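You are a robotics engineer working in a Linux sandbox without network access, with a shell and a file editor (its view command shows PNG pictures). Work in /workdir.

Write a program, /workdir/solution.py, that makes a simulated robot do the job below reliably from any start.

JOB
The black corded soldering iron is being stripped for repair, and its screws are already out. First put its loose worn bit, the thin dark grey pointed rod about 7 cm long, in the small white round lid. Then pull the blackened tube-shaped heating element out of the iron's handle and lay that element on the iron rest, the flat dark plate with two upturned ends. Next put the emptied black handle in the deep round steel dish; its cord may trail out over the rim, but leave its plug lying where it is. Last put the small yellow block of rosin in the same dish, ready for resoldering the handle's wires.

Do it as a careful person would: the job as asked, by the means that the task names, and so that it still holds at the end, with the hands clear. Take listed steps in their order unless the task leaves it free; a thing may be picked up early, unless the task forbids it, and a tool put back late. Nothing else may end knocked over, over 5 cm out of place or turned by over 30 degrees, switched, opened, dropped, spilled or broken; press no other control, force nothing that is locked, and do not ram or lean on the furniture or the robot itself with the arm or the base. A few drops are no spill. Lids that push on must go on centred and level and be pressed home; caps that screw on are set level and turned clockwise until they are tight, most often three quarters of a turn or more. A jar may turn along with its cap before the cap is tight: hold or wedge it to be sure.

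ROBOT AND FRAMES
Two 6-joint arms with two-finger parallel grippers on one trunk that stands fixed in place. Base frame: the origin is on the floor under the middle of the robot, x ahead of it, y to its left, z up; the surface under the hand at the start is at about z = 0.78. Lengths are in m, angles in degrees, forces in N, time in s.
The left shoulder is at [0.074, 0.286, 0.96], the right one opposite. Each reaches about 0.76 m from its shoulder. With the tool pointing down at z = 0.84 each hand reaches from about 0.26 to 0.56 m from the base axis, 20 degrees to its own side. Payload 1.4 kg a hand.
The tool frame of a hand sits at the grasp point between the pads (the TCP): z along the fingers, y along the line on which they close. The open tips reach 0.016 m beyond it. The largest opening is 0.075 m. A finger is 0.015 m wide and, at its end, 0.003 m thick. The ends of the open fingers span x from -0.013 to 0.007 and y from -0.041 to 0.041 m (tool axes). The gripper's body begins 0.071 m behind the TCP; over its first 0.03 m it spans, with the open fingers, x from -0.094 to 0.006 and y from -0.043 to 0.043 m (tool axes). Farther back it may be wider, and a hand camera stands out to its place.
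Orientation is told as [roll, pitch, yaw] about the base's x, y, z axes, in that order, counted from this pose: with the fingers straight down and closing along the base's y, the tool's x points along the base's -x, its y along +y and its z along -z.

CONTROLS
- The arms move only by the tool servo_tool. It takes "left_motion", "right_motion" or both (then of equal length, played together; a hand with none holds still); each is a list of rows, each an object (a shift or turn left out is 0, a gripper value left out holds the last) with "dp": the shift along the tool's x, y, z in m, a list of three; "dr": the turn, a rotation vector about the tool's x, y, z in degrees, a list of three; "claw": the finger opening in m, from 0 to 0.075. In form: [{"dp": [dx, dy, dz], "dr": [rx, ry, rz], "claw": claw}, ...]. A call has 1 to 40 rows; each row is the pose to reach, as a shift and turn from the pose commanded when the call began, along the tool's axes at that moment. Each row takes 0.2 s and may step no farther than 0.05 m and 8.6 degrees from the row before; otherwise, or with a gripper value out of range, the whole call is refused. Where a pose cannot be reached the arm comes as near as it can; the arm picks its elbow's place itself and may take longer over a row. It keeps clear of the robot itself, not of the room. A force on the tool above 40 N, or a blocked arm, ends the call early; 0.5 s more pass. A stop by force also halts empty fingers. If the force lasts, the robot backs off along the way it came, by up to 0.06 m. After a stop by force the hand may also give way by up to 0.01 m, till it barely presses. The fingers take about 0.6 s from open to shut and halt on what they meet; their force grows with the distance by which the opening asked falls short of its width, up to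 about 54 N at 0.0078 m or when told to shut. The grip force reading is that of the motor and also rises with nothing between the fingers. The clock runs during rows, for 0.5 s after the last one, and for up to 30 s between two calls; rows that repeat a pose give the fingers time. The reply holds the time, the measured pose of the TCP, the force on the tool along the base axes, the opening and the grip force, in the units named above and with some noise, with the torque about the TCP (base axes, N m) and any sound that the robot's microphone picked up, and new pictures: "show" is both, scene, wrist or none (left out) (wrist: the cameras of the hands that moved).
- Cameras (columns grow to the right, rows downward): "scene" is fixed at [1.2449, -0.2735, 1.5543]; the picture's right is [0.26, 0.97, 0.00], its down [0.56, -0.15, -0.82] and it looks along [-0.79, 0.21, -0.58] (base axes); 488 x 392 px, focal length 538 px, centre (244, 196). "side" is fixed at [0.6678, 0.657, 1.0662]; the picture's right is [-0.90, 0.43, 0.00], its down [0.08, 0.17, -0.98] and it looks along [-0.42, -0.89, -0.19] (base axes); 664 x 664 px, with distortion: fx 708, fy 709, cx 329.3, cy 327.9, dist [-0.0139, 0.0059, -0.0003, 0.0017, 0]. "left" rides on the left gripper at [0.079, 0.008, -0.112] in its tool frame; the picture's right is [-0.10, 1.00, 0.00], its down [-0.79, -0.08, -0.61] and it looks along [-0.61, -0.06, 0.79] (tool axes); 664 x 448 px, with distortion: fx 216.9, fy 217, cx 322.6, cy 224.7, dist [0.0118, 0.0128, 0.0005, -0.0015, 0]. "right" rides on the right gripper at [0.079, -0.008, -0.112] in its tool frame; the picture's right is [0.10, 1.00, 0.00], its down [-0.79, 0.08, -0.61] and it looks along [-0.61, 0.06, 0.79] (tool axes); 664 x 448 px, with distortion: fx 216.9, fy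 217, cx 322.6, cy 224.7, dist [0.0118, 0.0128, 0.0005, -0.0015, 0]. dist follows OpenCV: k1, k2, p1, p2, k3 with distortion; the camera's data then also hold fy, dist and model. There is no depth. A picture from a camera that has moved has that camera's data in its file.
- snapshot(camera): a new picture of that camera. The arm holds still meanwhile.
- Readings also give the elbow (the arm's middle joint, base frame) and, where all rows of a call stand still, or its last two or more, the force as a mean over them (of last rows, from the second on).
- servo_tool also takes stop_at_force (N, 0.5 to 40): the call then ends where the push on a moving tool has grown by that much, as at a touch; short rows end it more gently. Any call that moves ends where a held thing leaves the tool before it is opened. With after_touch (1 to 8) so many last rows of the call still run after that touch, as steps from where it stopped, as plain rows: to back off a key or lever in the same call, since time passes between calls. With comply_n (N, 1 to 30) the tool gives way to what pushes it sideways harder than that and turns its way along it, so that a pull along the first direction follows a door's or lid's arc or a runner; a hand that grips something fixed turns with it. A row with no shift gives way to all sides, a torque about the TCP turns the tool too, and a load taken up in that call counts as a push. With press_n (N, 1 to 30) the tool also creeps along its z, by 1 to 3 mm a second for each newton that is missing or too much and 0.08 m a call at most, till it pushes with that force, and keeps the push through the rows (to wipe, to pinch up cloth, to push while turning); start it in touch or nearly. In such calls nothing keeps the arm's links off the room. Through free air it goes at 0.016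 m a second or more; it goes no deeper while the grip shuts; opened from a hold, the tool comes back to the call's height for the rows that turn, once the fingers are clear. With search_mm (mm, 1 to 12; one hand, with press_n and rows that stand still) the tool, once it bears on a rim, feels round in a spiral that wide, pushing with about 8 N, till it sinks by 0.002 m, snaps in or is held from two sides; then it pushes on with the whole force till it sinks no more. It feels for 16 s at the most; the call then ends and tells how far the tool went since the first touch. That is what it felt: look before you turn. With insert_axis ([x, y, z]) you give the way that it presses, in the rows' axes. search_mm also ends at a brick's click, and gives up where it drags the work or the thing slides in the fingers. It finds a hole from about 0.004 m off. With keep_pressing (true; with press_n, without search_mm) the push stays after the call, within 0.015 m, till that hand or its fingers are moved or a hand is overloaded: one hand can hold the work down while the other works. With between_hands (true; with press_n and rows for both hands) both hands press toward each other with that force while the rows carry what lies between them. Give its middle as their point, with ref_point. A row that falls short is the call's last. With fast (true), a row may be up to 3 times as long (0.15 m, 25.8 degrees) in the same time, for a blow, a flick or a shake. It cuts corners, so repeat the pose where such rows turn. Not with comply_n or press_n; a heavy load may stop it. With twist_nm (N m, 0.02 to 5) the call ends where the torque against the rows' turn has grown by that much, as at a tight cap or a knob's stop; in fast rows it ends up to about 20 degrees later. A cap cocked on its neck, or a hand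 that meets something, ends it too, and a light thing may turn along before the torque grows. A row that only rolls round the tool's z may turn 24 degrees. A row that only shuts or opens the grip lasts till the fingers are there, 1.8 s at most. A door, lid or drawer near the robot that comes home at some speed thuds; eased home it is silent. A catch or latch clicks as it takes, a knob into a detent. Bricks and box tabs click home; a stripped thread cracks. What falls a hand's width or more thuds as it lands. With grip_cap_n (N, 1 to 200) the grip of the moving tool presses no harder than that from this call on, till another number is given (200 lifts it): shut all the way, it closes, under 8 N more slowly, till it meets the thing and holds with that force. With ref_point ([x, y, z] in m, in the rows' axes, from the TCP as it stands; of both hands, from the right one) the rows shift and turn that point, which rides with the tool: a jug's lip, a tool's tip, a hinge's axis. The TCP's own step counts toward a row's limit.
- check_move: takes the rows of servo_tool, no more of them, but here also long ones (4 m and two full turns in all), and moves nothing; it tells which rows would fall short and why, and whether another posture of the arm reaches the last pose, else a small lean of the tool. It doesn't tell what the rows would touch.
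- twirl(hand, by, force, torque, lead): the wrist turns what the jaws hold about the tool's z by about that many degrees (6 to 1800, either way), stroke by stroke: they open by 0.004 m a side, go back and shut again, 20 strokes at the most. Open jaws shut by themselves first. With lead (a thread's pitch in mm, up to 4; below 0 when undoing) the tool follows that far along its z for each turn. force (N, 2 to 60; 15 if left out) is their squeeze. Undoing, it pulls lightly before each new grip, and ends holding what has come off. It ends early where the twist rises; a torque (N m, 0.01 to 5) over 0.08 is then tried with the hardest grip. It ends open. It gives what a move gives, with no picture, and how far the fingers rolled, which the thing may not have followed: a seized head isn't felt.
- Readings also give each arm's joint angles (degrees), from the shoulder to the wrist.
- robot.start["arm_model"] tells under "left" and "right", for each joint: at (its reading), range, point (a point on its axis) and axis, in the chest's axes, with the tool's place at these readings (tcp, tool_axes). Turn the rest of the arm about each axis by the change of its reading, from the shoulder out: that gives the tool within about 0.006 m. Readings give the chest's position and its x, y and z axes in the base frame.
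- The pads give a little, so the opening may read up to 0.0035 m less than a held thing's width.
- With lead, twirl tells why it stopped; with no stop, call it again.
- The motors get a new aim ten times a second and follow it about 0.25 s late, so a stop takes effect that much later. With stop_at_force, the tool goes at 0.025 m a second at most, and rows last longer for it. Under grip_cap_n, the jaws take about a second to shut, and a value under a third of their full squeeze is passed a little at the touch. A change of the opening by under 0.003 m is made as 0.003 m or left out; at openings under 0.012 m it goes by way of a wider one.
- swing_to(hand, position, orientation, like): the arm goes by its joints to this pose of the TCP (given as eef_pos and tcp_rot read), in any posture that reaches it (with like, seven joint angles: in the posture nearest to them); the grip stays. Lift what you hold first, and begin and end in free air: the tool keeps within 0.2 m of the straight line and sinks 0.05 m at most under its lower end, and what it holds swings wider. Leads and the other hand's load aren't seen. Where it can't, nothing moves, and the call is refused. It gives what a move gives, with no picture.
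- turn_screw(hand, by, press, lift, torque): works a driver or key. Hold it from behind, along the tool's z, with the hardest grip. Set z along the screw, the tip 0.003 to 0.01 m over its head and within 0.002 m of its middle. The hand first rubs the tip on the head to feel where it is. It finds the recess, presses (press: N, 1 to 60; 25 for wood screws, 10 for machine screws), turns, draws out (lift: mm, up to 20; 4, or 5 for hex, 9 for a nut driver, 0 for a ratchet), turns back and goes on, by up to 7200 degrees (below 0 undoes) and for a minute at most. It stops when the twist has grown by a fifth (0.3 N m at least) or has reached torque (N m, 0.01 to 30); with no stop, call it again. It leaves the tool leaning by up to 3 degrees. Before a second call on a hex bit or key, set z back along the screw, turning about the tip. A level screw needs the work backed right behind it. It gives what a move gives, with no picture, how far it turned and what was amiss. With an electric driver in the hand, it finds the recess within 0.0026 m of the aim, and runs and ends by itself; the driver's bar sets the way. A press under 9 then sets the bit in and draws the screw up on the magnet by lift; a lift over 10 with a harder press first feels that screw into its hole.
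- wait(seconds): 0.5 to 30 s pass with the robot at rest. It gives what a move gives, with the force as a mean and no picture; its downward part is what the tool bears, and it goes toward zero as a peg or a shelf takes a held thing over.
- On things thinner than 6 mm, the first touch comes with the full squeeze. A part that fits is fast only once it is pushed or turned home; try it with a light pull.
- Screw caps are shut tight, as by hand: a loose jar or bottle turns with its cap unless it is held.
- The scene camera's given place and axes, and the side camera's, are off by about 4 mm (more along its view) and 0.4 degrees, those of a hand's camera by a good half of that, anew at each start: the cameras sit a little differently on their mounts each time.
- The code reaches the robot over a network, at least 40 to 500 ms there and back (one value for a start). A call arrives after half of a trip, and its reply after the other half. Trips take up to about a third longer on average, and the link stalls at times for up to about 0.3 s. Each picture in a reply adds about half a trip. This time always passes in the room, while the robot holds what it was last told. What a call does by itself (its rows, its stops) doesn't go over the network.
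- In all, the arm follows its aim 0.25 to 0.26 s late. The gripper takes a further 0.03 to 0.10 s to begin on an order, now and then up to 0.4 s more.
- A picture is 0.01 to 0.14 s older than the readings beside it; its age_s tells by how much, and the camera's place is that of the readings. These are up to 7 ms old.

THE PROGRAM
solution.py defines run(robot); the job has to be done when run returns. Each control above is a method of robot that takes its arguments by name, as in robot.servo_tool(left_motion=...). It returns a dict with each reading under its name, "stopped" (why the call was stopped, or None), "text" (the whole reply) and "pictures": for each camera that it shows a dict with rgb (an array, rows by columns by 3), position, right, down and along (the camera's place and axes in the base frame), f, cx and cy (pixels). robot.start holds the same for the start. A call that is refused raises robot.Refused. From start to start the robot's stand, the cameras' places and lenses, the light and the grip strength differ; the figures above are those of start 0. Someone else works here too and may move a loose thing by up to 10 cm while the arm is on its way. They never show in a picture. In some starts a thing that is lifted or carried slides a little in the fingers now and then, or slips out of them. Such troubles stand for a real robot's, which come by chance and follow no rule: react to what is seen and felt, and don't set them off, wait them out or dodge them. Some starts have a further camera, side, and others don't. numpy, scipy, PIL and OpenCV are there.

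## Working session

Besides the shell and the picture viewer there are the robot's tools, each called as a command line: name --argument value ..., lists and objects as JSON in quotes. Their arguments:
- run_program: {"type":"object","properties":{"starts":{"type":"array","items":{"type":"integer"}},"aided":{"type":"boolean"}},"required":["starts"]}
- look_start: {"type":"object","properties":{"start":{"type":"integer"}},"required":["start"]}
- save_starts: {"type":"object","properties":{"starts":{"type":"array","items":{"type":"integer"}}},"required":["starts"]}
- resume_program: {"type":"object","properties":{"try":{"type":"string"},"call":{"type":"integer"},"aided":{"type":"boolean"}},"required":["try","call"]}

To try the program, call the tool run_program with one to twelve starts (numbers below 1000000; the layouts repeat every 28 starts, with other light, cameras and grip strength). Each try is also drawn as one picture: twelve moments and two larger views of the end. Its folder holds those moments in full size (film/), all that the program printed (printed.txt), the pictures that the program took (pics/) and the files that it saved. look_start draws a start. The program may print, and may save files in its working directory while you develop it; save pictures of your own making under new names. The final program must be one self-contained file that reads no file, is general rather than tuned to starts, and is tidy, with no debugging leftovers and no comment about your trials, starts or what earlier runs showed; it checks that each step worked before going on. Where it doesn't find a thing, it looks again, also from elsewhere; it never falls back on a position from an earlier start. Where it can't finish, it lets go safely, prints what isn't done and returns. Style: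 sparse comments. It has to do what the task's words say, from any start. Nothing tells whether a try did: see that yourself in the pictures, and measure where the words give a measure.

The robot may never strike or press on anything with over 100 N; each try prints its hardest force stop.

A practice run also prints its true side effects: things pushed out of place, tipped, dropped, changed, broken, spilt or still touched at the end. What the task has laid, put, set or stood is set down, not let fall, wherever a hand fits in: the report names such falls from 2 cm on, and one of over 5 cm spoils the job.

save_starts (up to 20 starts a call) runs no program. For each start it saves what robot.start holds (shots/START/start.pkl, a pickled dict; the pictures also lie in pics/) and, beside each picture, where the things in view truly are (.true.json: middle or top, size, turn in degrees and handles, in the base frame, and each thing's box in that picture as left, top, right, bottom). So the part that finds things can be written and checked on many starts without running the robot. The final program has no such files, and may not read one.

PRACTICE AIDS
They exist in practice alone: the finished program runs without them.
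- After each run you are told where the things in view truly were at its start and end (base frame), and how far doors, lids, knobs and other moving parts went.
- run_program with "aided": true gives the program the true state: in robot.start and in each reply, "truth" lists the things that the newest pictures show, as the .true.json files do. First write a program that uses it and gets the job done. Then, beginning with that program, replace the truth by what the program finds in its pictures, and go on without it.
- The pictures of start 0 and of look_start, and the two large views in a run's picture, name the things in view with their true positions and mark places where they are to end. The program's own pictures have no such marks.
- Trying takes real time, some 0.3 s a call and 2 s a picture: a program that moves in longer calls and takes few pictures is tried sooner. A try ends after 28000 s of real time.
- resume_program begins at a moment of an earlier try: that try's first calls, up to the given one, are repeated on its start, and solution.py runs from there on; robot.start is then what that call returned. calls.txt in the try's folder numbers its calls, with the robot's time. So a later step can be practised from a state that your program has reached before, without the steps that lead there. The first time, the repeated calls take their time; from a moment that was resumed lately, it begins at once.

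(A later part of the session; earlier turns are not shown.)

run_program --starts '[12,13,14,15,16,17,18,19]' --aided true

```text
start 12: the program ran to its end; ended at 270 s after 189 calls; force stops 0; side effects: none; picture: runs/009_start12/film.png
truly, at the start (base frame, m): old soldering bit middle [0.296, 0.0, 0.783], turned -90.0 degrees; cloudy tub lid middle [0.49, 0.12, 0.785], turned -90.0 degrees; soldering iron middle [0.325, -0.091, 0.796], turned 58.0 degrees; steel parts dish middle [0.53, -0.06, 0.801], turned -90.0 degrees; block of rosin middle [0.25, -0.18, 0.788], turned -90.0 degrees; iron heating element middle [0.411, -0.144, 0.803], turned 58.0 degrees; soldering iron cord middle [0.418, -0.249, 0.773]; soldering iron rest middle [0.38, 0.22, 0.8], turned -90.0 degrees; fan capacitor middle [0.626, 0.121, 0.849], turned -90.0 degrees; mains transformer middle [0.62, 0.127, 0.81], turned -79.0 degrees; new pointed soldering bit middle [0.536, 0.3, 0.783], turned -90.0 degrees
truly, at the end (base frame, m): old soldering bit middle [0.489, 0.118, 0.787], turned -15.0 degrees; cloudy tub lid middle [0.49, 0.119, 0.785], turned -90.0 degrees; soldering iron middle [0.529, -0.066, 0.819], turned 118.0 degrees; steel parts dish middle [0.53, -0.06, 0.801], turned -90.0 degrees; block of rosin middle [0.514, -0.031, 0.802], turned -60.0 degrees; iron heating element middle [0.382, 0.22, 0.796], turned -89.0 degrees; soldering iron rest middle [0.38, 0.22, 0.8], turned -90.0 degrees; soldering iron cord middle [0.459, -0.271, 0.779]; spare heating element middle [0.528, 0.359, 0.793], turned 60.0 degrees; new pointed soldering bit middle [0.536, 0.3, 0.783], turned -90.0 degrees; stick of solder middle [0.54, 0.42, 0.782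], turned -84.0 degrees; spare fuse carrier middle [0.633, 0.31, 0.787], turned -80.0 degrees; fan capacitor middle [0.626, 0.121, 0.849], turned -90.0 degrees; mains transformer middle [0.62, 0.127, 0.81], turned -79.0 degrees; tin of nuts middle [0.485, 0.65, 0.8], turned -90.0 degrees; amplifier bass knob middle [0.69, 0.319, 0.826], turned to -0.0 degrees (shut -135.0, open 135.0)
truly, parts that move: amplifier treble knob turns from -135 (shut) to 135 (open) degrees: -0 at the start, -0 to -0 on the way, -0 at the end; amplifier bass knob turns from -135 (shut) to 135 (open) degrees: -0 at the start, -0 to -0 on the way, -0 at the end; amplifier volume knob turns from -135 (shut) to 135 (open) degrees: -0 at the start, -0 to -0 on the way, -0 at the end
sin [ 245.8 -181.2  803.1] h=0 s=-0 err=[-0.2 -0.2 -1.9] [0.7, 0.7, 0.7] in_hand [-0.5 -0.  13. ] -0.0
== put left dish
   [163] t=239.2 left rows=28 pos=[515.4 -21.3 851.1] rot=[-1.2, -25.4, -60.1] F=[0.6, 0.4, 1.9] w=34.0  miss=[3.5 0.9 0.2]
     look[164] left shift=[-0.4 -0.3 -0.5] 0.1deg keys=16
       dish [529.8 -59.3 822. ] h=0 s=0 err=[-0.2  0.7] [0.69, 0.69] 
       handle [529.9 -60.8 819. ] h=28 s=-6 err=[0.9 5.2 0. ] [0.72, 0.72] 
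       HELD rosin [514.4 -26.3 842.8] h=30 s=0 err=[ 0.4  0.7 -0.2] [0.53, 0.58, 0.58] in_hand [ 0.2 -0.  11.5] 0.0
   [167] t=244.4 left rows=12 pos=[513.5 -21.3 845.3] rot=[-1.4, -29.3, -59.8] F=[4.1, -3.1, -0.7] w=34.0  miss=[ 0.6  1.4 -5.3]
   [168] t=245.8 left rows=4 pos=[513.7 -25.1 835.8] rot=[-0.9, -30.2, -60.5] F=[1.1, 0.6, 0.7] w=34.0  miss=[ 0.7 -2.1  3.4]
     look[169] left shift=[ 1.9  2.3 -0.2] 0.4deg keys=16
       HELD rosin [514.  -27.3 828.9] h=30 s=0 err=[-0.   1.7  0.9] [0.62, 0.62, 0.62] in_hand [ 0.5 -0.  10.5] 0.0
   [172] t=249.4 left rows=4 pos=[512.6 -28.3 817.1] rot=[-0.7, -30.6, -60.9] F=[0.5, -0.8, 0.5] w=34.0  miss=[ 1.  -2.1  3.2]
   [173] t=250.4 left rows=2 pos=[511.9 -26.4 811.7] rot=[-1.3, -29.8, -60.6] F=[-0.7, -0.7, 0.6] w=34.0  miss=[ 0.3 -0.2 -2.2]
   [174] t=251.4 left rows=2 pos=[511.4 -26.2 811.7] rot=[-1.5, -29.7, -60.5] F=[-2.6, 0.2, -0.4] w=34.0  miss=[-0.2 -0.  -2.2]
     look[175] left shift=[-1.8 -2.5 -0.2] 0.4deg keys=16
   [178] t=254.5 left rows=2 pos=[515.9 -24.6 811.3] rot=[-0.9, -30.3, -60.3] F=[5.8, -4.3, 0.5] w=34.0  miss=[ 2.5 -0.7  3.7]
   [179] t=255.4 left rows=2 pos=[515.3 -25.7 810.9] rot=[-0.9, -30.5, -60.3] F=[1.2, 0.2, 1.8] w=34.0  miss=[ 1.9 -1.8  3.3]
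   [180] t=256.2 left rows=1 pos=[515.6 -25.2 810.7] rot=[-0.9, -30.4, -60.3] F=[-5.0, 2.5, 0.2] w=34.0  miss=[ 2.2 -1.3  3.1]
   [181] t=257.4 left rows=3 pos=[515.6 -25.  811.1] rot=[-1.0, -30.5, -60.2] F=[-3.1, 1.6, 0.0] w=45.1 
   [182] t=259.8 left rows=9 pos=[516.2 -23.7 867.7] rot=[-1.2, -30.1, -60.0] F=[0.7, -0.9, -2.3] w=45.1  miss=[ 0.8  0.4 -3.5]
     look[183] left shift=[-0.2  0.  -0.2] 0.1deg keys=16
       rosin [513.8 -28.  802. ] h=31 s=0 err=[-0.2  3.   0. ] [0.72, 0.72] 
== review
   [186] t=267.9 left rows=27 pos=[292.2 316.9 982.2] rot=[-0.4, 1.7, -0.9] F=[3.4, -1.2, 0.4] w=45.1  miss=[ 0.  -0.4  0.8]
     look[187] left shift=[ 3.  -0.8  1.3] 0.6deg keys=17
     look[187] right shift=[ 1.5  0.4 -1.1] 0.9deg keys=17
== wind_up
All four steps are done.
cpu 55 calls 190 pictures 117

start 13: the program ran to its end; ended at 311 s after 204 calls; force stops 0; side effects: none; picture: runs/009_start13/film.png
truly, at the start (base frame, m): old soldering bit middle [0.346, 0.0, 0.783], turned -90.0 degrees; cloudy tub lid middle [0.54, 0.12, 0.785], turned -90.0 degrees; soldering iron middle [0.375, -0.091, 0.796], turned 58.0 degrees; steel parts dish middle [0.58, -0.06, 0.801], turned -90.0 degrees; block of rosin middle [0.3, -0.18, 0.788], turned -90.0 degrees; iron heating element middle [0.461, -0.144, 0.803], turned 58.0 degrees; soldering iron cord middle [0.468, -0.249, 0.773]; soldering iron rest middle [0.43, 0.22, 0.8], turned -90.0 degrees; spare heating element middle [0.578, 0.359, 0.793], turned 60.0 degrees; stick of solder middle [0.59, 0.42, 0.782], turned -84.0 degrees; tin of nuts middle [0.535, 0.65, 0.8], turned -90.0 degrees; new pointed soldering bit middle [0.586, 0.3, 0.783], turned -90.0 degrees; steel nut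 middle [0.55, 0.658, 0.787], turned -40.0 degrees
truly, at the end (base frame, m): old soldering bit middle [0.539, 0.121, 0.787], turned -90.0 degrees; cloudy tub lid middle [0.54, 0.12, 0.785], turned -90.0 degrees; soldering iron middle [0.58, -0.069, 0.819], turned 110.0 degrees; steel parts dish middle [0.58, -0.06, 0.801], turned -90.0 degrees; block of rosin middle [0.558, -0.029, 0.802], turned -55.0 degrees; iron heating element middle [0.433, 0.218, 0.796], turned -90.0 degrees; soldering iron rest middle [0.43, 0.22, 0.8], turned -90.0 degrees; soldering iron cord middle [0.513, -0.272, 0.779]; spare heating element middle [0.578, 0.359, 0.793], turned 60.0 degrees; new pointed soldering bit middle [0.586, 0.3, 0.783], turned -90.0 degrees; stick of solder middle [0.59, 0.42, 0.782], turned -84.0 degrees; spare fuse carrier middle [0.683, 0.31, 0.787], turned -80.0 degrees
truly, parts that move: amplifier treble knob turns from -135 (shut) to 135 (open) degrees: -0 at the start, -0 to -0 on the way, -0 at the end; amplifier bass knob turns from -135 (shut) to 135 (open) degrees: -0 at the start, -0 to -0 on the way, -0 at the end; test board main switch turns from -8 (shut) to 8 (open) degrees: -8 at the start, -8 to -8 on the way, -8 at the end
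ys=16
       HELD rosin [ 298.5 -175.8  808.3] h=1 s=-0 err=[-0.5  4.2  1.3] [0.73, 0.73, 0.73] in_hand [0.2 0.  9. ] -0.0
== put left dish
   [178] t=277.8 left rows=30 pos=[557.8 -18.6 849.5] rot=[-5.8, -32.4, -48.1] F=[1.2, -0.1, 1.2] w=34.3  miss=[-0.7 -0.6  2.7]
     look[179] left shift=[-2.2  0.4 -0.7] 0.1deg keys=16
       HELD rosin [557.8 -31.3 842.6] h=36 s=-0 err=[ 0.8 -0.3  0.6] [0.49, 0.48, 0.49] in_hand [-1.9 -0.  12.6] 0.0
   [182] t=282.0 left rows=4 pos=[559.6 -16.5 836.8] rot=[-5.1, -33.0, -48.4] F=[4.4, -2.2, 0.3] w=34.1  miss=[0.9 0.1 5.1]
     look[183] left shift=[ 0.2 -0.8 -0.1] 0.0deg keys=16
       HELD rosin [561.4 -31.6 829.1] h=36 s=0 err=[ 1.4 -1.6 -0.9] [0.54, 0.54, 0.54] in_hand [-3.3 -0.  15. ] 0.0
   [186] t=286.2 left rows=5 pos=[557.8 -14.4 817.2] rot=[-5.2, -32.9, -48.3] F=[0.2, -0.7, 0.9] w=34.1  miss=[ 0.8 -0.1  2.3]
   [187] t=287.3 left rows=1 pos=[557.2 -14.2 812.9] rot=[-5.5, -32.6, -48.4] F=[-13.8, 6.3, 0.9] w=34.1  miss=[ 0.2  0.1 -2. ]
   [188] t=288.4 left rows=2 pos=[557.7 -14.2 814.3] rot=[-5.7, -32.6, -48.1] F=[-1.8, 0.4, -1.3] w=34.1  miss=[ 0.7  0.1 -0.6]
     look[189] left shift=[0.  0.1 0.1] 0.1deg keys=16
   [192] t=292.2 left rows=2 pos=[558.2 -16.7 809.7] rot=[-5.2, -33.4, -48.5] F=[6.8, -3.4, -0.6] w=34.1  miss=[ 1.2 -2.   1.4]
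   [193] t=293.1 left rows=1 pos=[558.9 -15.  809.6] rot=[-5.3, -33.3, -48.3] F=[4.7, -2.9, 0.0] w=34.1  miss=[ 1.9 -0.3  1.3]
   [194] t=294.0 left rows=1 pos=[556.8 -16.1 810.6] rot=[-5.7, -32.8, -48.3] F=[-2.4, 1.6, 0.3] w=34.1  miss=[-0.2 -1.4  2.3]
   [195] t=294.9 left rows=1 pos=[556.9 -16.1 811. ] rot=[-5.8, -32.9, -48.3] F=[1.2, -0.7, -0.4] w=34.1 
   [196] t=296.1 left rows=3 pos=[556.8 -16.5 810.9] rot=[-5.8, -32.9, -48.3] F=[-4.3, 1.9, -0.3] w=45.1 
   [197] t=299.0 left rows=11 pos=[558.1 -14.6 867.4] rot=[-5.8, -32.8, -48.1] F=[-2.5, 1.2, -1.8] w=45.1  miss=[ 1.2  0.8 -3.5]
     look[198] left shift=[-0.6  1.  -0.7] 0.1deg keys=16
       rosin [556.3 -26.3 802. ] h=38 s=0 err=[-1.7  2.7  0. ] [0.58, 0.58] 
== review
   [201] t=308.9 left rows=31 pos=[291.4 314.  983.2] rot=[-1.5, 3.1, 3.6] F=[3.4, -1.2, 0.3] w=45.1  miss=[-2.2 -1.1  1.2]
     look[202] left shift=[ 3.4 -2.6  0.8] 0.7deg keys=16
     look[202] right shift=[1.4 1.7 1.2] 0.8deg keys=16
       handle [579.1 -65.2 819. ] h=21 s=-5 err=[-0.9  3.8  0. ] [0.7, 0.67] 
       rosin [556.1 -29.7 802. ] h=39 s=0 err=[-1.9 -0.7  0. ] [0.66] 
== wind_up
All four steps are done.
cpu 54 calls 205 pictures 117

start 14: the program ran to its end; ended at 286 s after 199 calls; force stops 0; side effects: none; picture: runs/009_start14/film.png
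truly, at the start (base frame, m): old soldering bit middle [0.346, 0.1, 0.783], turned -90.0 degrees; cloudy tub lid middle [0.54, 0.22, 0.785], turned -90.0 degrees; soldering iron middle [0.375, 0.009, 0.796], turned 58.0 degrees; steel parts dish middle [0.58, 0.04, 0.801], turned -90.0 degrees; block of rosin middle [0.3, -0.08, 0.788], turned -90.0 degrees; iron heating element middle [0.461, -0.044, 0.803], turned 58.0 degrees; soldering iron rest middle [0.43, 0.32, 0.8], turned -90.0 degrees; soldering iron cord middle [0.468, -0.149, 0.773]; fan capacitor middle [0.676, 0.221, 0.849], turned -90.0 degrees; mains transformer middle [0.67, 0.227, 0.81], turned -79.0 degrees; new pointed soldering bit middle [0.586, 0.4, 0.783], turned -90.0 degrees
truly, at the end (base frame, m): old soldering bit middle [0.541, 0.219, 0.787], turned 0.0 degrees; cloudy tub lid middle [0.538, 0.22, 0.785], turned -90.0 degrees; soldering iron middle [0.58, 0.031, 0.819], turned 111.0 degrees; steel parts dish middle [0.58, 0.04, 0.801], turned -90.0 degrees; block of rosin middle [0.561, 0.073, 0.802], turned -60.0 degrees; iron heating element middle [0.432, 0.321, 0.796], turned -90.0 degrees; soldering iron rest middle [0.43, 0.32, 0.8], turned -90.0 degrees; soldering iron cord middle [0.514, -0.172, 0.779]; new pointed soldering bit middle [0.586, 0.4, 0.783], turned -90.0 degrees; spare heating element middle [0.578, 0.459, 0.793], turned 60.0 degrees; stick of solder middle [0.59, 0.52, 0.782], turned -84.0 degrees; fan capacitor middle [0.676, 0.221, 0.849], turned -90.0 degrees; mains transformer middle [0.67, 0.227, 0.81], turned -79.0 degrees; spare fuse carrier middle [0.683, 0.41, 0.787], turned -80.0 degrees
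truly, parts that move: amplifier treble knob turns from -135 (shut) to 135 (open) degrees: -0 at the start, -0 to -0 on the way, -0 at the end; amplifier bass knob turns from -135 (shut) to 135 (open) degrees: -0 at the start, -0 to -0 on the way, -0 at the end; amplifier volume knob turns from -135 (shut) to 135 (open) degrees: -0 at the start, -0 to -0 on the way, -0 at the end; test bulb switch turns from -11 (shut) to 11 (open) degrees: -11 at the start, -11 to -11 on the way, -11 at the end
eft shift=[-0.7  0.1 -0.8] 0.1deg keys=15
       HELD rosin [293.7 -87.8 805.3] h=-3 s=-0 err=[-0.3  0.2 -1.7] [0.71, 0.71, 0.71] in_hand [-1.9  0.  14.6] -0.0
== put left dish
   [174] t=257.2 left rows=31 pos=[558.5  74.4 854.9] rot=[1.0, -26.1, -63.5] F=[-4.1, 1.2, 0.0] w=34.2  miss=[-0.6  0.6  0.2]
     look[175] left shift=[-2.3 -1.7 -0.4] 0.3deg keys=15
       handle [580.9  33.6 819. ] h=21 s=-6 err=[0.9 2.6 0. ] [0.71, 0.71] 
       HELD rosin [561.3  68.  839.6] h=30 s=0 err=[ 2.3 -4.  -3.4] [0.6, 0.6, 0.6] in_hand [-4.3 -0.  18.1] -0.0
   [178] t=260.6 left rows=2 pos=[559.9  79.1 852.7] rot=[0.9, -26.3, -63.6] F=[13.5, -5.1, -0.2] w=34.2  miss=[ 0.6  0.5 -2.2]
   [179] t=261.9 left rows=3 pos=[559.   77.1 841.2] rot=[1.0, -26.4, -63.7] F=[0.5, -1.3, 0.0] w=34.2  miss=[-0.4 -1.4  1. ]
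     look[180] left shift=[ 0.7  1.8 -0.4] 0.2deg keys=15
       handle [578.9  35.8 819. ] h=20 s=-6 err=[-1.1  4.8  0. ] [0.64] 
       HELD rosin [561.5  74.1 827. ] h=30 s=-0 err=[ 1.5 -1.9 -2. ] [0.59, 0.62, 0.62] in_hand [-3.2 -0.  16.1] -0.0
   [183] t=265.7 left rows=5 pos=[560.4  74.5 822.9] rot=[1.4, -26.6, -63.9] F=[0.3, 1.8, 1.1] w=34.2  miss=[ 0.9 -0.4  1.8]
   [184] t=266.5 left rows=1 pos=[558.3  74.8 819.8] rot=[0.6, -26.3, -63.6] F=[-6.3, 2.7, -0.3] w=34.2  miss=[-1.2 -0.1 -1.3]
   [185] t=267.5 left rows=2 pos=[558.4  74.6 820. ] rot=[0.7, -26.3, -63.6] F=[-5.3, 1.5, -1.4] w=34.2  miss=[-1.1 -0.3 -1.1]
     look[186] left shift=[0.5 0.8 0.1] 0.0deg keys=15
   [189] t=270.7 left rows=2 pos=[559.6  73.6 816.2] rot=[1.1, -26.6, -63.9] F=[-4.8, 2.1, 0.0] w=34.2  miss=[ 0.6 -0.1  1.6]
   [190] t=271.5 left rows=1 pos=[559.3  72.9 815. ] rot=[1.1, -26.6, -63.9] F=[1.6, 0.2, 0.1] w=34.2  miss=[ 0.3 -0.8  0.4]
   [191] t=272.7 left rows=3 pos=[559.1  73.6 814. ] rot=[1.1, -26.5, -63.7] F=[-4.9, 1.5, -0.4] w=45.1 
   [192] t=275.3 left rows=10 pos=[559.8  74.2 872.9] rot=[1.2, -26.7, -63.7] F=[2.0, -0.1, -1.0] w=45.1  miss=[ 1.1  0.1 -1.1]
     look[193] left shift=[-0.8 -0.7 -0.4] 0.0deg keys=15
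       handle [580.4  35.  819. ] h=21 s=-5 err=[0.4 4.  0. ] [0.69, 0.67] 
       rosin [559.8  75.4 802. ] h=31 s=0 err=[-1.2  2.4  0. ] [0.74, 0.74] 
== review
   [196] t=283.6 left rows=26 pos=[292.2 315.5 982.2] rot=[-0.3, -0.4, -3.5] F=[3.3, -1.3, 1.1] w=45.1  miss=[ 0.1 -1.5  0.2]
     look[197] left shift=[ 2.4 -3.3  2.4] 0.7deg keys=15
     look[197] right shift=[0.1 2.6 0.6] 0.8deg keys=16
== wind_up
All four steps are done.
cpu 56 calls 200 pictures 120

start 15: the program ran to its end; ended at 401 s after 222 calls; force stops 0; side effects: none; picture: runs/009_start15/film.png
truly, at the start (base frame, m): old soldering bit middle [0.346, 0.05, 0.783], turned -90.0 degrees; cloudy tub lid middle [0.54, 0.17, 0.785], turned -90.0 degrees; soldering iron middle [0.375, -0.041, 0.796], turned 58.0 degrees; steel parts dish middle [0.58, -0.01, 0.801], turned -90.0 degrees; block of rosin middle [0.3, -0.13, 0.788], turned -90.0 degrees; iron heating element middle [0.461, -0.094, 0.803], turned 58.0 degrees; soldering iron cord middle [0.468, -0.199, 0.773]; soldering iron rest middle [0.43, 0.27, 0.8], turned -90.0 degrees; spare heating element middle [0.578, 0.409, 0.793], turned 60.0 degrees; stick of solder middle [0.59, 0.47, 0.782], turned -84.0 degrees; new pointed soldering bit middle [0.586, 0.35, 0.783], turned -90.0 degrees; tin of nuts middle [0.535, 0.7, 0.8], turned -90.0 degrees
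truly, at the end (base frame, m): old soldering bit middle [0.538, 0.171, 0.787], turned -90.0 degrees; cloudy tub lid middle [0.539, 0.17, 0.785], turned -90.0 degrees; soldering iron middle [0.579, -0.016, 0.819], turned 116.0 degrees; steel parts dish middle [0.58, -0.01, 0.801], turned -90.0 degrees; block of rosin middle [0.562, 0.021, 0.802], turned -54.0 degrees; iron heating element middle [0.437, 0.273, 0.796], turned -89.0 degrees; soldering iron rest middle [0.43, 0.27, 0.8], turned -90.0 degrees; soldering iron cord middle [0.514, -0.224, 0.779]; spare heating element middle [0.578, 0.409, 0.793], turned 60.0 degrees; new pointed soldering bit middle [0.586, 0.35, 0.783], turned -90.0 degrees; stick of solder middle [0.59, 0.47, 0.782], turned -84.0 degrees; fan capacitor middle [0.676, 0.171, 0.849], turned -90.0 degrees; spare fuse carrier middle [0.683, 0.36, 0.787], turned -80.0 degrees; mains transformer middle [0.67, 0.177, 0.81], turned -79.0 degrees
truly, parts that move: amplifier treble knob turns from -135 (shut) to 135 (open) degrees: -0 at the start, -0 to -0 on the way, -0 at the end; amplifier bass knob turns from -135 (shut) to 135 (open) degrees: -0 at the start, -0 to -0 on the way, -0 at the end; test board main switch turns from -8 (shut) to 8 (open) degrees: -8 at the start, -8 to -8 on the way, -8 at the end
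1.1] [0.7, 0.71, 0.71] in_hand [-1.1  0.  11.7] -0.0
== put left dish
   [196] t=357.4 left rows=33 pos=[555.5  30.5 854.8] rot=[-1.3, -24.9, -52.4] F=[1.4, 0.6, 0.6] w=34.0  miss=[3.  2.6 3.2]
     look[197] left shift=[-0.3  0.  -0.2] 0.3deg keys=16
       HELD rosin [558.8  25.7 843.2] h=36 s=0 err=[ 0.8 -0.3  0.2] [0.59, 0.56, 0.55] in_hand [ 0.2  0.  13.1] 0.0
   [200] t=363.1 left rows=6 pos=[555.6  25.1 838. ] rot=[-1.4, -25.6, -52.5] F=[5.4, -2.5, 0.4] w=34.0  miss=[ 1.6 -1.8  1.5]
     look[201] left shift=[ 1.2  2.6 -0.3] 0.2deg keys=16
       HELD rosin [560.   22.8 827. ] h=36 s=0 err=[ 1.  -0.2  1. ] [0.63, 0.64, 0.64] in_hand [-0.3  0.  12.5] 0.0
   [204] t=368.3 left rows=4 pos=[555.2  22.9 819.8] rot=[-1.1, -26.0, -53.2] F=[5.4, -2.0, 0.1] w=34.0  miss=[ 2.2 -1.3  1.7]
   [205] t=369.6 left rows=2 pos=[551.9  23.2 817.9] rot=[-1.5, -25.3, -52.8] F=[2.3, -0.5, 1.0] w=34.0  miss=[-1.1 -1.  -0.2]
   [206] t=370.9 left rows=1 pos=[554.7  25.5 822. ] rot=[-1.3, -25.4, -52.8] F=[6.0, -4.0, 0.6] w=34.0  miss=[1.7 1.3 3.9]
     look[207] left shift=[-1.1 -2.6  0.2] 0.2deg keys=16
       handle [579.  -13.7 819. ] h=27 s=-5 err=[0.  2.3 0. ] [0.56, 0.58] 
   [210] t=376.0 left rows=3 pos=[557.7  26.6 813.9] rot=[-1.2, -25.7, -52.9] F=[3.1, -2.0, 2.6] w=34.0  miss=[ 3.4 -0.1  2.6]
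   [211] t=377.3 left rows=2 pos=[556.7  25.5 813.8] rot=[-1.0, -26.1, -53.0] F=[6.4, -2.8, 3.0] w=34.0  miss=[ 2.4 -1.2  2.5]
   [212] t=378.7 left rows=2 pos=[555.8  24.8 813.6] rot=[-1.3, -25.5, -52.7] F=[-13.0, 6.1, 0.1] w=34.0  miss=[ 1.5 -1.9  2.3]
   [213] t=380.0 left rows=2 pos=[558.5  23.5 814.5] rot=[-1.0, -26.1, -52.8] F=[9.3, -5.5, -0.9] w=34.0 
   [214] t=381.5 left rows=3 pos=[560.1  23.2 816.8] rot=[-0.9, -26.3, -52.9] F=[-2.1, 0.8, -0.2] w=45.0 
   [215] t=385.6 left rows=16 pos=[560.2  25.3 877.4] rot=[-0.9, -26.3, -52.8] F=[-2.4, 1.2, -0.3] w=45.0  miss=[0.6 1.  0.7]
     look[216] left shift=[ 0.   0.7 -0.2] 0.1deg keys=16
       rosin [561.4  22.4 802. ] h=38 s=0 err=[-0.6  1.4  0. ] [0.6] 
== review
   [219] t=396.9 left rows=34 pos=[290.2 318.4 980.7] rot=[0.0, 1.1, 0.3] F=[-0.2, -0.1, -0.9] w=45.0  miss=[-1.2 -1.  -0.4]
     look[220] left shift=[ 1.9 -0.7  0.6] 0.5deg keys=16
     look[220] right shift=[ 1.1 -0.1  0.8] 0.8deg keys=16
       element [437.2 272.5 795.5] h=-179 s=-7 err=[ 0.2 -0.5 -0.5] [0.68, 0.68] 
       rosin [562.8  19.5 802. ] h=38 s=0 err=[ 0.8 -1.5  0. ] [0.65] 
== wind_up
All four steps are done.
cpu 63 calls 223 pictures 133

start 16: the program ran to its end; ended at 278 s after 175 calls; force stops 0; side effects: none; picture: runs/009_start16/film.png
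truly, at the start (base frame, m): old soldering bit middle [0.296, 0.0, 0.783], turned -90.0 degrees; cloudy tub lid middle [0.49, 0.12, 0.785], turned -90.0 degrees; soldering iron middle [0.325, -0.091, 0.796], turned 58.0 degrees; steel parts dish middle [0.53, -0.06, 0.801], turned -90.0 degrees; block of rosin middle [0.25, -0.18, 0.788], turned -90.0 degrees; iron heating element middle [0.411, -0.144, 0.803], turned 58.0 degrees; soldering iron cord middle [0.418, -0.249, 0.773]; soldering iron rest middle [0.38, 0.22, 0.8], turned -90.0 degrees; fan capacitor middle [0.626, 0.121, 0.849], turned -90.0 degrees; new pointed soldering bit middle [0.536, 0.3, 0.783], turned -90.0 degrees; mains transformer middle [0.62, 0.127, 0.81], turned -79.0 degrees; spare heating element middle [0.528, 0.359, 0.793], turned 60.0 degrees
truly, at the end (base frame, m): old soldering bit middle [0.491, 0.12, 0.787], turned -90.0 degrees; cloudy tub lid middle [0.49, 0.12, 0.785], turned -90.0 degrees; soldering iron middle [0.531, -0.07, 0.819], turned 116.0 degrees; steel parts dish middle [0.53, -0.06, 0.801], turned -90.0 degrees; block of rosin middle [0.513, -0.032, 0.802], turned -60.0 degrees; iron heating element middle [0.381, 0.222, 0.796], turned -89.0 degrees; soldering iron rest middle [0.38, 0.22, 0.8], turned -90.0 degrees; soldering iron cord middle [0.473, -0.277, 0.777]; spare heating element middle [0.528, 0.359, 0.793], turned 60.0 degrees; new pointed soldering bit middle [0.536, 0.3, 0.783], turned -90.0 degrees; stick of solder middle [0.54, 0.42, 0.782], turned -84.0 degrees; spare fuse carrier middle [0.633, 0.31, 0.787], turned -80.0 degrees; fan capacitor middle [0.626, 0.121, 0.849], turned -90.0 degrees; mains transformer middle [0.62, 0.127, 0.81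], turned -79.0 degrees; tin of nuts middle [0.485, 0.65, 0.8], turned -90.0 degrees; amplifier bass knob middle [0.69, 0.319, 0.826], turned to -0.0 degrees (shut -135.0, open 135.0)
truly, parts that move: amplifier treble knob turns from -135 (shut) to 135 (open) degrees: -0 at the start, -0 to -0 on the way, -0 at the end; amplifier bass knob turns from -135 (shut) to 135 (open) degrees: -0 at the start, -0 to -0 on the way, -0 at the end
 rot=[-2.7, -29.8, -84.5] F=[0.6, -2.0, 2.4] w=52.6  miss=[ 0.3 -0.6  0.4]
     look[146] left shift=[-0.4 -0.3 -0.1] 0.2deg keys=14
   [149] t=239.8 left rows=3 pos=[ 232.8 -186.7  810.7] rot=[-2.6, -29.9, -84.4] F=[1.7, -1.6, 1.4] w=34.2 
   [150] t=241.7 left rows=6 pos=[ 234.4 -185.3  827.7] rot=[-2.8, -29.4, -84.2] F=[0.4, -1.6, -3.0] w=34.2  miss=[ 1.3  0.9 -3.1]
     look[151] left shift=[-2.1 -0.6 -1.2] 0.2deg keys=14
       HELD rosin [ 247.5 -182.6  804.3] h=2 s=-0 err=[-0.5 -1.6  0.3] [0.73, 0.74, 0.74] in_hand [ 0.5  0.  11.8] 0.0
== put left dish
   [154] t=250.2 left rows=26 pos=[506.1 -34.6 861.2] rot=[-2.2, -29.5, -56.8] F=[-0.4, 0.3, 1.4] w=34.2  miss=[-0.2 -1.3  1.7]
     look[155] left shift=[-1.1  0.7  0.3] 0.1deg keys=15
       HELD rosin [512.3 -34.3 843.3] h=30 s=-0 err=[-0.7 -2.3 -0.7] [0.59, 0.5, 0.5] in_hand [ 0.4  0.  12.4] 0.0
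   [158] t=254.0 left rows=3 pos=[507.3 -34.9 842.7] rot=[-2.2, -29.3, -56.5] F=[-0.4, -0.9, 1.9] w=34.1  miss=[-0.1 -0.2  0. ]
     look[159] left shift=[ 0.3 -0.2 -0.2] 0.1deg keys=15
       dish [529.5 -62.6 822. ] h=0 s=0 err=[-0.5 -2.6] [0.75, 0.75] 
       handle [531.9 -71.1 819. ] h=26 s=-6 err=[ 0.9 -1.1  0. ] [0.59] 
       HELD rosin [514.3 -35.7 824.2] h=30 s=-0 err=[ 0.3 -3.7 -0.8] [0.63, 0.62, 0.64] in_hand [-0.4  0.  13.5] 0.0
   [162] t=257.7 left rows=3 pos=[505.5 -35.2 825.2] rot=[-2.2, -29.3, -56.5] F=[0.2, 0.3, 1.3] w=34.1  miss=[-0.8 -0.8 -0.3]
     look[163] left shift=[0.6 0.7 0.2] 0.1deg keys=15
       handle [531.9 -71.1 819. ] h=26 s=-6 err=[ 0.9 -1.1  0. ] [0.47, 0.47, 0.13, 0.3, 0.2, 0.24, 0.23] UNSURE
   [166] t=262.2 left rows=2 pos=[505.2 -35.4 819. ] rot=[-2.3, -29.3, -56.3] F=[-3.9, 2.5, 2.3] w=34.1  miss=[-0.5 -0.1  0.2]
   [167] t=263.4 left rows=3 pos=[504.4 -34.8 818.3] rot=[-2.2, -29.0, -56.4] F=[-0.4, 0.9, 0.8] w=45.1 
   [168] t=266.1 left rows=10 pos=[505.5 -33.5 877.7] rot=[-2.2, -29.0, -56.3] F=[-2.5, 1.1, -1.7] w=45.1  miss=[ 1.   0.5 -0.6]
     look[169] left shift=[-0.4  0.2 -1.2] 0.1deg keys=15
       handle [529.9 -69.9 819. ] h=27 s=-6 err=[-1.1  0.1  0. ] [0.62, 0.59] 
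       rosin [512.9 -34.5 802. ] h=30 s=0 err=[-0.1 -2.5  0. ] [0.67, 0.67] 
== review
   [172] t=275.1 left rows=29 pos=[292.8 321.5 982.9] rot=[-0.4, -2.6, 3.1] F=[2.1, -1.1, 0.9] w=45.1  miss=[-1.  -0.4  0.3]
     look[173] left shift=[ 1.3 -2.1  1.9] 0.5deg keys=16
     look[173] right shift=[ 1.2 -0.4 -0.2] 0.5deg keys=17
== wind_up
All four steps are done.
cpu 56 calls 176 pictures 117

start 17: the program ran to its end; ended at 287 s after 187 calls; force stops 0; side effects: none; picture: runs/009_start17/film.png
truly, at the start (base frame, m): old soldering bit middle [0.346, 0.0, 0.783], turned -90.0 degrees; cloudy tub lid middle [0.54, 0.12, 0.785], turned -90.0 degrees; soldering iron middle [0.375, -0.091, 0.796], turned 58.0 degrees; steel parts dish middle [0.58, -0.06, 0.801], turned -90.0 degrees; block of rosin middle [0.3, -0.18, 0.788], turned -90.0 degrees; iron heating element middle [0.461, -0.144, 0.803], turned 58.0 degrees; soldering iron cord middle [0.468, -0.249, 0.773]; soldering iron rest middle [0.43, 0.22, 0.8], turned -90.0 degrees; fan capacitor middle [0.676, 0.121, 0.849], turned -90.0 degrees; new pointed soldering bit middle [0.586, 0.3, 0.783], turned -90.0 degrees
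truly, at the end (base frame, m): old soldering bit middle [0.539, 0.12, 0.787], turned -90.0 degrees; cloudy tub lid middle [0.54, 0.121, 0.785], turned -90.0 degrees; soldering iron middle [0.58, -0.069, 0.819], turned 109.0 degrees; steel parts dish middle [0.58, -0.06, 0.801], turned -90.0 degrees; block of rosin middle [0.564, -0.029, 0.802], turned -61.0 degrees; iron heating element middle [0.434, 0.222, 0.796], turned -89.0 degrees; soldering iron rest middle [0.43, 0.22, 0.8], turned -90.0 degrees; soldering iron cord middle [0.514, -0.271, 0.779]; spare heating element middle [0.578, 0.359, 0.793], turned 60.0 degrees; new pointed soldering bit middle [0.586, 0.3, 0.783], turned -90.0 degrees; stick of solder middle [0.59, 0.42, 0.782], turned -84.0 degrees; spare fuse carrier middle [0.683, 0.31, 0.787], turned -80.0 degrees
truly, parts that move: amplifier treble knob turns from -135 (shut) to 135 (open) degrees: -0 at the start, -0 to -0 on the way, -0 at the end; amplifier bass knob turns from -135 (shut) to 135 (open) degrees: -0 at the start, -0 to -0 on the way, -0 at the end
os=[ 285.3 -194.   811.6] rot=[1.2, -39.6, -90.9] F=[-1.6, 2.5, 0.4] w=34.2 
   [159] t=248.0 left rows=6 pos=[ 286.  -192.1  826.5] rot=[0.8, -39.1, -90.6] F=[0.1, -1.0, -2.9] w=34.2  miss=[ 0.5  1.5 -5.2]
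     look[160] left shift=[-1.3 -0.3 -1.1] 0.2deg keys=15
       HELD rosin [ 294.5 -182.9  803.9] h=2 s=-0 err=[-0.5 -0.9  0.9] [0.71, 0.71, 0.71] in_hand [1.1 0.  9.4] 0.0
== put left dish
   [163] t=257.1 left rows=28 pos=[559.3 -32.1 860. ] rot=[1.9, -38.9, -63.5] F=[4.7, -2.9, 2.3] w=34.2  miss=[0.7 0.3 0. ]
     look[164] left shift=[-1.8  0.8 -0.2] 0.0deg keys=15
       HELD rosin [562.5 -32.6 840.4] h=30 s=0 err=[ 0.5 -3.6  0.4] [0.54, 0.54, 0.54] in_hand [-0.5 -0.  12.1] 0.0
   [167] t=260.9 left rows=3 pos=[559.3 -30.6 843.3] rot=[1.8, -39.0, -62.8] F=[7.1, -4.1, 0.9] w=34.2  miss=[ 0.3  0.7 -1.1]
     look[168] left shift=[ 0.1 -0.1  0.3] 0.1deg keys=15
       handle [579.6 -68.8 819. ] h=19 s=-6 err=[-0.4  0.2  0. ] [0.61, 0.64] 
       HELD rosin [562.1 -30.1 824.2] h=30 s=-0 err=[ 0.1 -3.1  1.2] [0.62, 0.62, 0.63] in_hand [-0.6  0.  11. ] 0.0
   [171] t=264.8 left rows=3 pos=[558.1 -31.8 825.2] rot=[2.1, -39.0, -63.5] F=[2.3, -1.5, 0.5] w=34.2  miss=[-1.2  0.1  0.1]
     look[172] left shift=[ 1.4  1.5 -0.1] 0.1deg keys=15
   [175] t=268.4 left rows=2 pos=[558.6 -34.8 821.9] rot=[2.1, -39.4, -63.7] F=[1.5, 0.5, 2.1] w=34.2  miss=[ 0.5 -1.4  3.2]
   [176] t=269.3 left rows=1 pos=[559.5 -32.5 820.8] rot=[1.9, -39.4, -63.3] F=[-10.1, 5.1, -0.1] w=34.2  miss=[1.4 0.9 2.1]
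   [177] t=270.2 left rows=1 pos=[558.6 -34.9 820.7] rot=[1.8, -39.2, -63.4] F=[-11.6, 7.2, 1.8] w=34.2  miss=[ 0.5 -1.4  2. ]
   [178] t=271.1 left rows=1 pos=[559.  -35.1 821.8] rot=[1.9, -39.3, -63.5] F=[1.8, -0.7, 0.1] w=34.2 
   [179] t=272.4 left rows=3 pos=[559.5 -34.7 821.4] rot=[1.9, -39.3, -63.5] F=[2.5, -1.4, 1.2] w=45.0 
   [180] t=275.1 left rows=10 pos=[560.1 -32.8 878.5] rot=[1.9, -39.2, -63.3] F=[-1.0, 0.4, -1.9] w=45.0  miss=[ 0.9  1.1 -3. ]
     look[181] left shift=[-1.1 -0.4 -1.6] 0.2deg keys=15
       element [432.6 218.2 795.5] h=-178 s=-7 err=[-1.4 -3.8 -0.5] [0.57, 0.57] 
       rosin [563.3 -29.7 802. ] h=30 s=0 err=[-0.7 -0.7  0. ] [0.69] 
== review
   [184] t=284.4 left rows=30 pos=[292.4 320.6 981.5] rot=[-0.8, -3.5, -2.0] F=[2.4, 0.1, -0.2] w=45.0  miss=[-1.5 -0.7 -1.2]
     look[185] left shift=[ 2.9 -2.9  2.5] 0.7deg keys=15
     look[185] right shift=[2.  0.3 0.6] 0.6deg keys=16
== wind_up
All four steps are done.
cpu 55 calls 188 pictures 117

start 18: the program ran to its end; ended at 275 s after 188 calls; force stops 0; side effects: none; picture: runs/009_start18/film.png
truly, at the start (base frame, m): old soldering bit middle [0.346, 0.1, 0.783], turned -90.0 degrees; cloudy tub lid middle [0.54, 0.22, 0.785], turned -90.0 degrees; soldering iron middle [0.375, 0.009, 0.796], turned 58.0 degrees; steel parts dish middle [0.58, 0.04, 0.801], turned -90.0 degrees; block of rosin middle [0.3, -0.08, 0.788], turned -90.0 degrees; iron heating element middle [0.461, -0.044, 0.803], turned 58.0 degrees; soldering iron rest middle [0.43, 0.32, 0.8], turned -90.0 degrees; soldering iron cord middle [0.468, -0.149, 0.773]; fan capacitor middle [0.676, 0.221, 0.849], turned -90.0 degrees; new pointed soldering bit middle [0.586, 0.4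, 0.783], turned -90.0 degrees; mains transformer middle [0.67, 0.227, 0.81], turned -79.0 degrees
truly, at the end (base frame, m): old soldering bit middle [0.539, 0.221, 0.787], turned -90.0 degrees; cloudy tub lid middle [0.54, 0.22, 0.785], turned -90.0 degrees; soldering iron middle [0.579, 0.036, 0.819], turned 103.0 degrees; steel parts dish middle [0.58, 0.04, 0.801], turned -90.0 degrees; block of rosin middle [0.574, 0.071, 0.802], turned -78.0 degrees; iron heating element middle [0.434, 0.321, 0.796], turned -90.0 degrees; soldering iron rest middle [0.43, 0.32, 0.8], turned -90.0 degrees; soldering iron cord middle [0.51, -0.163, 0.779]; new pointed soldering bit middle [0.586, 0.4, 0.783], turned -90.0 degrees; spare heating element middle [0.578, 0.459, 0.793], turned 60.0 degrees; stick of solder middle [0.59, 0.52, 0.782], turned -84.0 degrees; fan capacitor middle [0.676, 0.221, 0.849], turned -90.0 degrees; mains transformer middle [0.67, 0.227, 0.81], turned -79.0 degrees; spare fuse carrier middle [0.683, 0.41, 0.787], turned -80.0 degrees
truly, parts that move: amplifier treble knob turns from -135 (shut) to 135 (open) degrees: -0 at the start, -0 to -0 on the way, -0 at the end; amplifier bass knob turns from -135 (shut) to 135 (open) degrees: -0 at the start, -0 to -0 on the way, -0 at the end; amplifier volume knob turns from -135 (shut) to 135 (open) degrees: -0 at the start, -0 to -0 on the way, -0 at the end; test bulb switch turns from -11 (shut) to 11 (open) degrees: -11 at the start, -11 to -11 on the way, -11 at the end
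.7] F=[-0.8, 1.3, 0.4] w=34.1 
   [159] t=235.6 left rows=5 pos=[291.7 -84.1 820.7] rot=[-0.6, -36.5, -89.4] F=[-0.7, 0.9, -3.3] w=34.1  miss=[ 0.1  2.  -2.8]
     look[160] left shift=[-1.2 -0.6 -0.5] 0.2deg keys=13
       handle [578.   35.9 819. ] h=13 s=-5 err=[-1.  -0.1  0. ] [0.75, 0.75] 
       HELD rosin [295.2 -83.3 806.1] h=-0 s=-0 err=[ 1.2 -0.3  1.1] [0.73, 0.74, 0.73] in_hand [-0.5  0.  10.1] 0.0
== put left dish
   [163] t=245.8 left rows=36 pos=[569.8  75.5 850.2] rot=[0.7, -35.6, -78.3] F=[2.3, -0.5, 0.9] w=34.1  miss=[-1.4 -0.  -1.8]
     look[164] left shift=[-1.1 -0.3 -0.3] 0.2deg keys=13
       HELD rosin [571.8  70.1 839.1] h=12 s=-0 err=[ 0.8 -0.9  0.1] [0.7, 0.7, 0.69] in_hand [-0.7  0.  10.9] 0.0
   [167] t=249.2 left rows=3 pos=[573.   73.9 840.2] rot=[1.3, -36.3, -78.5] F=[0.0, 0.4, 1.6] w=34.1  miss=[ 0.9 -1.6  4.4]
     look[168] left shift=[-0.1  0.   0.2] 0.1deg keys=13
       HELD rosin [575.   68.4 828.3] h=12 s=0 err=[ 1.  -1.6  0.3] [0.67, 0.68, 0.68] in_hand [-1.1  0.  11.2] -0.0
   [171] t=252.8 left rows=4 pos=[573.9  74.8 823. ] rot=[1.2, -36.2, -78.3] F=[0.3, 0.5, 1.4] w=34.1  miss=[ 1.7 -0.9  5.4]
   [172] t=253.6 left rows=1 pos=[571.   75.9 813.9] rot=[0.5, -35.8, -77.9] F=[-2.0, 0.4, 0.3] w=34.1  miss=[-1.2  0.2 -3.7]
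   [173] t=254.4 left rows=1 pos=[570.6  77.  814.4] rot=[0.3, -35.7, -77.8] F=[-7.4, 1.6, -0.8] w=34.1  miss=[-1.6  1.3 -3.2]
     look[174] left shift=[-0.  -0.1 -0.3] 0.1deg keys=13
   [177] t=257.7 left rows=2 pos=[573.7  74.6 814. ] rot=[1.2, -36.0, -78.7] F=[5.1, -0.9, 1.3] w=34.1  miss=[ 1.4 -1.1  2.6]
   [178] t=258.6 left rows=1 pos=[574.7  75.5 813.9] rot=[1.2, -36.4, -78.3] F=[11.8, -3.3, 0.7] w=34.1  miss=[ 2.4 -0.2  2.5]
   [179] t=259.4 left rows=1 pos=[573.5  74.8 814.4] rot=[0.9, -36.3, -78.2] F=[-8.3, 1.9, -0.1] w=34.1 
   [180] t=260.6 left rows=3 pos=[573.8  74.  815.1] rot=[1.0, -36.4, -78.3] F=[-2.5, 0.6, -0.4] w=45.1 
   [181] t=263.3 left rows=10 pos=[573.4  75.5 870.5] rot=[0.7, -36.3, -78.1] F=[-0.1, -0.2, -2.6] w=45.1  miss=[ 0.1  1.  -4.6]
     look[182] left shift=[ 0.   0.7 -1. ] 0.1deg keys=13
       rosin [574.7  72.3 802. ] h=13 s=0 err=[0.7 1.3 0. ] [0.69] 
== review
   [185] t=272.4 left rows=31 pos=[292.1 319.1 983.9] rot=[0.0, -1.6, 0.4] F=[3.4, 0.2, 1.7] w=45.1  miss=[ 2.1 -1.2  1.7]
     look[186] left shift=[ 0.4 -1.4  1.7] 0.8deg keys=13
     look[186] right shift=[ 2.2 -0.4  0.5] 0.9deg keys=14
== wind_up
All four steps are done.
cpu 56 calls 189 pictures 117

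start 19: the program ran to its end; ended at 308 s after 197 calls; force stops 0; side effects: none; picture: runs/009_start19/film.png
truly, at the start (base frame, m): old soldering bit middle [0.346, 0.05, 0.783], turned -90.0 degrees; cloudy tub lid middle [0.54, 0.17, 0.785], turned -90.0 degrees; soldering iron middle [0.375, -0.041, 0.796], turned 58.0 degrees; steel parts dish middle [0.58, -0.01, 0.801], turned -90.0 degrees; block of rosin middle [0.3, -0.13, 0.788], turned -90.0 degrees; iron heating element middle [0.461, -0.094, 0.803], turned 58.0 degrees; soldering iron cord middle [0.468, -0.199, 0.773]; soldering iron rest middle [0.43, 0.27, 0.8], turned -90.0 degrees
truly, at the end (base frame, m): old soldering bit middle [0.538, 0.171, 0.787], turned -90.0 degrees; cloudy tub lid middle [0.539, 0.17, 0.785], turned -90.0 degrees; soldering iron middle [0.58, -0.017, 0.819], turned 116.0 degrees; steel parts dish middle [0.58, -0.01, 0.801], turned -90.0 degrees; block of rosin middle [0.562, 0.018, 0.802], turned -54.0 degrees; iron heating element middle [0.434, 0.271, 0.796], turned -90.0 degrees; soldering iron rest middle [0.43, 0.27, 0.8], turned -90.0 degrees; soldering iron cord middle [0.514, -0.224, 0.778]; spare heating element middle [0.578, 0.409, 0.793], turned 60.0 degrees; new pointed soldering bit middle [0.586, 0.35, 0.783], turned -90.0 degrees; stick of solder middle [0.59, 0.47, 0.782], turned -84.0 degrees; fan capacitor middle [0.676, 0.171, 0.849], turned -90.0 degrees; spare fuse carrier middle [0.683, 0.36, 0.787], turned -80.0 degrees; mains transformer middle [0.67, 0.177, 0.81], turned -79.0 degrees
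truly, parts that move: amplifier treble knob turns from -135 (shut) to 135 (open) degrees: -0 at the start, -0 to -0 on the way, -0 at the end; amplifier bass knob turns from -135 (shut) to 135 (open) degrees: -0 at the start, -0 to -0 on the way, -0 at the end; test board main switch turns from -8 (shut) to 8 (open) degrees: -8 at the start, -8 to -8 on the way, -8 at the end
, -2.5] w=34.1  miss=[-0.8  1.7 -3.3]
     look[168] left shift=[-0.7 -0.2 -0.8] 0.1deg keys=15
       HELD rosin [ 298.1 -131.1  804.5] h=1 s=-0 err=[ 2.1 -0.1 -0.5] [0.74, 0.74, 0.74] in_hand [ 0.6  0.  13.3] -0.0
== put left dish
   [171] t=273.1 left rows=32 pos=[556.3  21.3 854.9] rot=[2.1, -26.0, -56.0] F=[2.9, -2.4, -0.6] w=34.1  miss=[ 0.3  2.1 -2.2]
     look[172] left shift=[-1.9 -0.5 -1.3] 0.2deg keys=16
       HELD rosin [559.7  18.9 837.5] h=36 s=-0 err=[ 2.7 -2.1 -1.5] [0.57, 0.58, 0.58] in_hand [-0.1 -0.  14.7] 0.0
   [175] t=277.1 left rows=3 pos=[557.5  20.1 843.2] rot=[2.0, -26.4, -56.1] F=[6.6, -4.2, 0.3] w=34.1  miss=[-0.4  0.1  0.8]
     look[176] left shift=[0.2 0.2 0.3] 0.0deg keys=16
       HELD rosin [559.7  20.  828.9] h=36 s=-0 err=[1.7 0.  1.9] [0.61, 0.61, 0.58] in_hand [ 0.7  0.  11.1] 0.0
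   [179] t=281.8 left rows=6 pos=[558.3  17.1 822.5] rot=[2.2, -26.7, -56.4] F=[0.6, -0.6, 1.4] w=34.1  miss=[-0.9 -0.4  1.3]
   [180] t=282.7 left rows=1 pos=[557.2  19.1 817.4] rot=[2.1, -25.9, -56.1] F=[-6.4, 2.6, 0.8] w=34.1  miss=[-2.   1.6 -3.8]
   [181] t=283.9 left rows=2 pos=[562.5  16.1 822.8] rot=[2.4, -27.2, -56.3] F=[8.1, -4.0, 0.5] w=34.1  miss=[ 3.3 -1.4  1.6]
     look[182] left shift=[0.6 1.1 0.2] 0.2deg keys=16
       handle [581.3 -16.5 819. ] h=27 s=-5 err=[1.3 0.5 0. ] [0.65, 0.57] 
   [185] t=287.8 left rows=2 pos=[559.9  15.5 817.6] rot=[2.3, -27.0, -56.4] F=[2.2, -0.2, 2.1] w=34.1  miss=[ 1.3 -0.7  3.1]
   [186] t=288.7 left rows=1 pos=[559.7  15.4 817.9] rot=[2.5, -27.0, -56.4] F=[4.8, -0.4, 2.1] w=34.1  miss=[ 1.1 -0.8  3.4]
   [187] t=289.6 left rows=1 pos=[559.7  15.6 817.3] rot=[2.5, -26.9, -56.6] F=[-5.4, 2.8, 1.6] w=34.1  miss=[ 1.1 -0.6  2.8]
   [188] t=290.6 left rows=1 pos=[559.9  15.3 817.7] rot=[2.6, -27.0, -56.6] F=[-2.3, 1.4, -0.4] w=34.1 
   [189] t=291.9 left rows=3 pos=[559.9  15.2 817.9] rot=[2.6, -27.1, -56.6] F=[-0.3, 0.7, -0.5] w=45.0 
   [190] t=295.2 left rows=13 pos=[559.8  16.1 879.7] rot=[2.6, -27.3, -56.6] F=[-6.6, 3.6, -0.4] w=45.0  miss=[0.3 0.2 1.8]
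     look[191] left shift=[0.3 0.7 0.5] 0.1deg keys=16
       rosin [563.4  18.  802. ] h=37 s=0 err=[1.4 0.  0. ] [0.71, 0.71] 
== review
   [194] t=305.2 left rows=33 pos=[285.3 318.4 981.2] rot=[1.2, -0.6, -2.4] F=[1.1, -1.8, 0.2] w=45.0  miss=[-2.2 -0.8 -0.2]
     look[195] left shift=[ 0.1 -3.3  1.2] 0.8deg keys=17
     look[195] right shift=[ 0.8  1.4 -0. ] 0.9deg keys=18
== wind_up
All four steps are done.
cpu 52 calls 198 pictures 117
```

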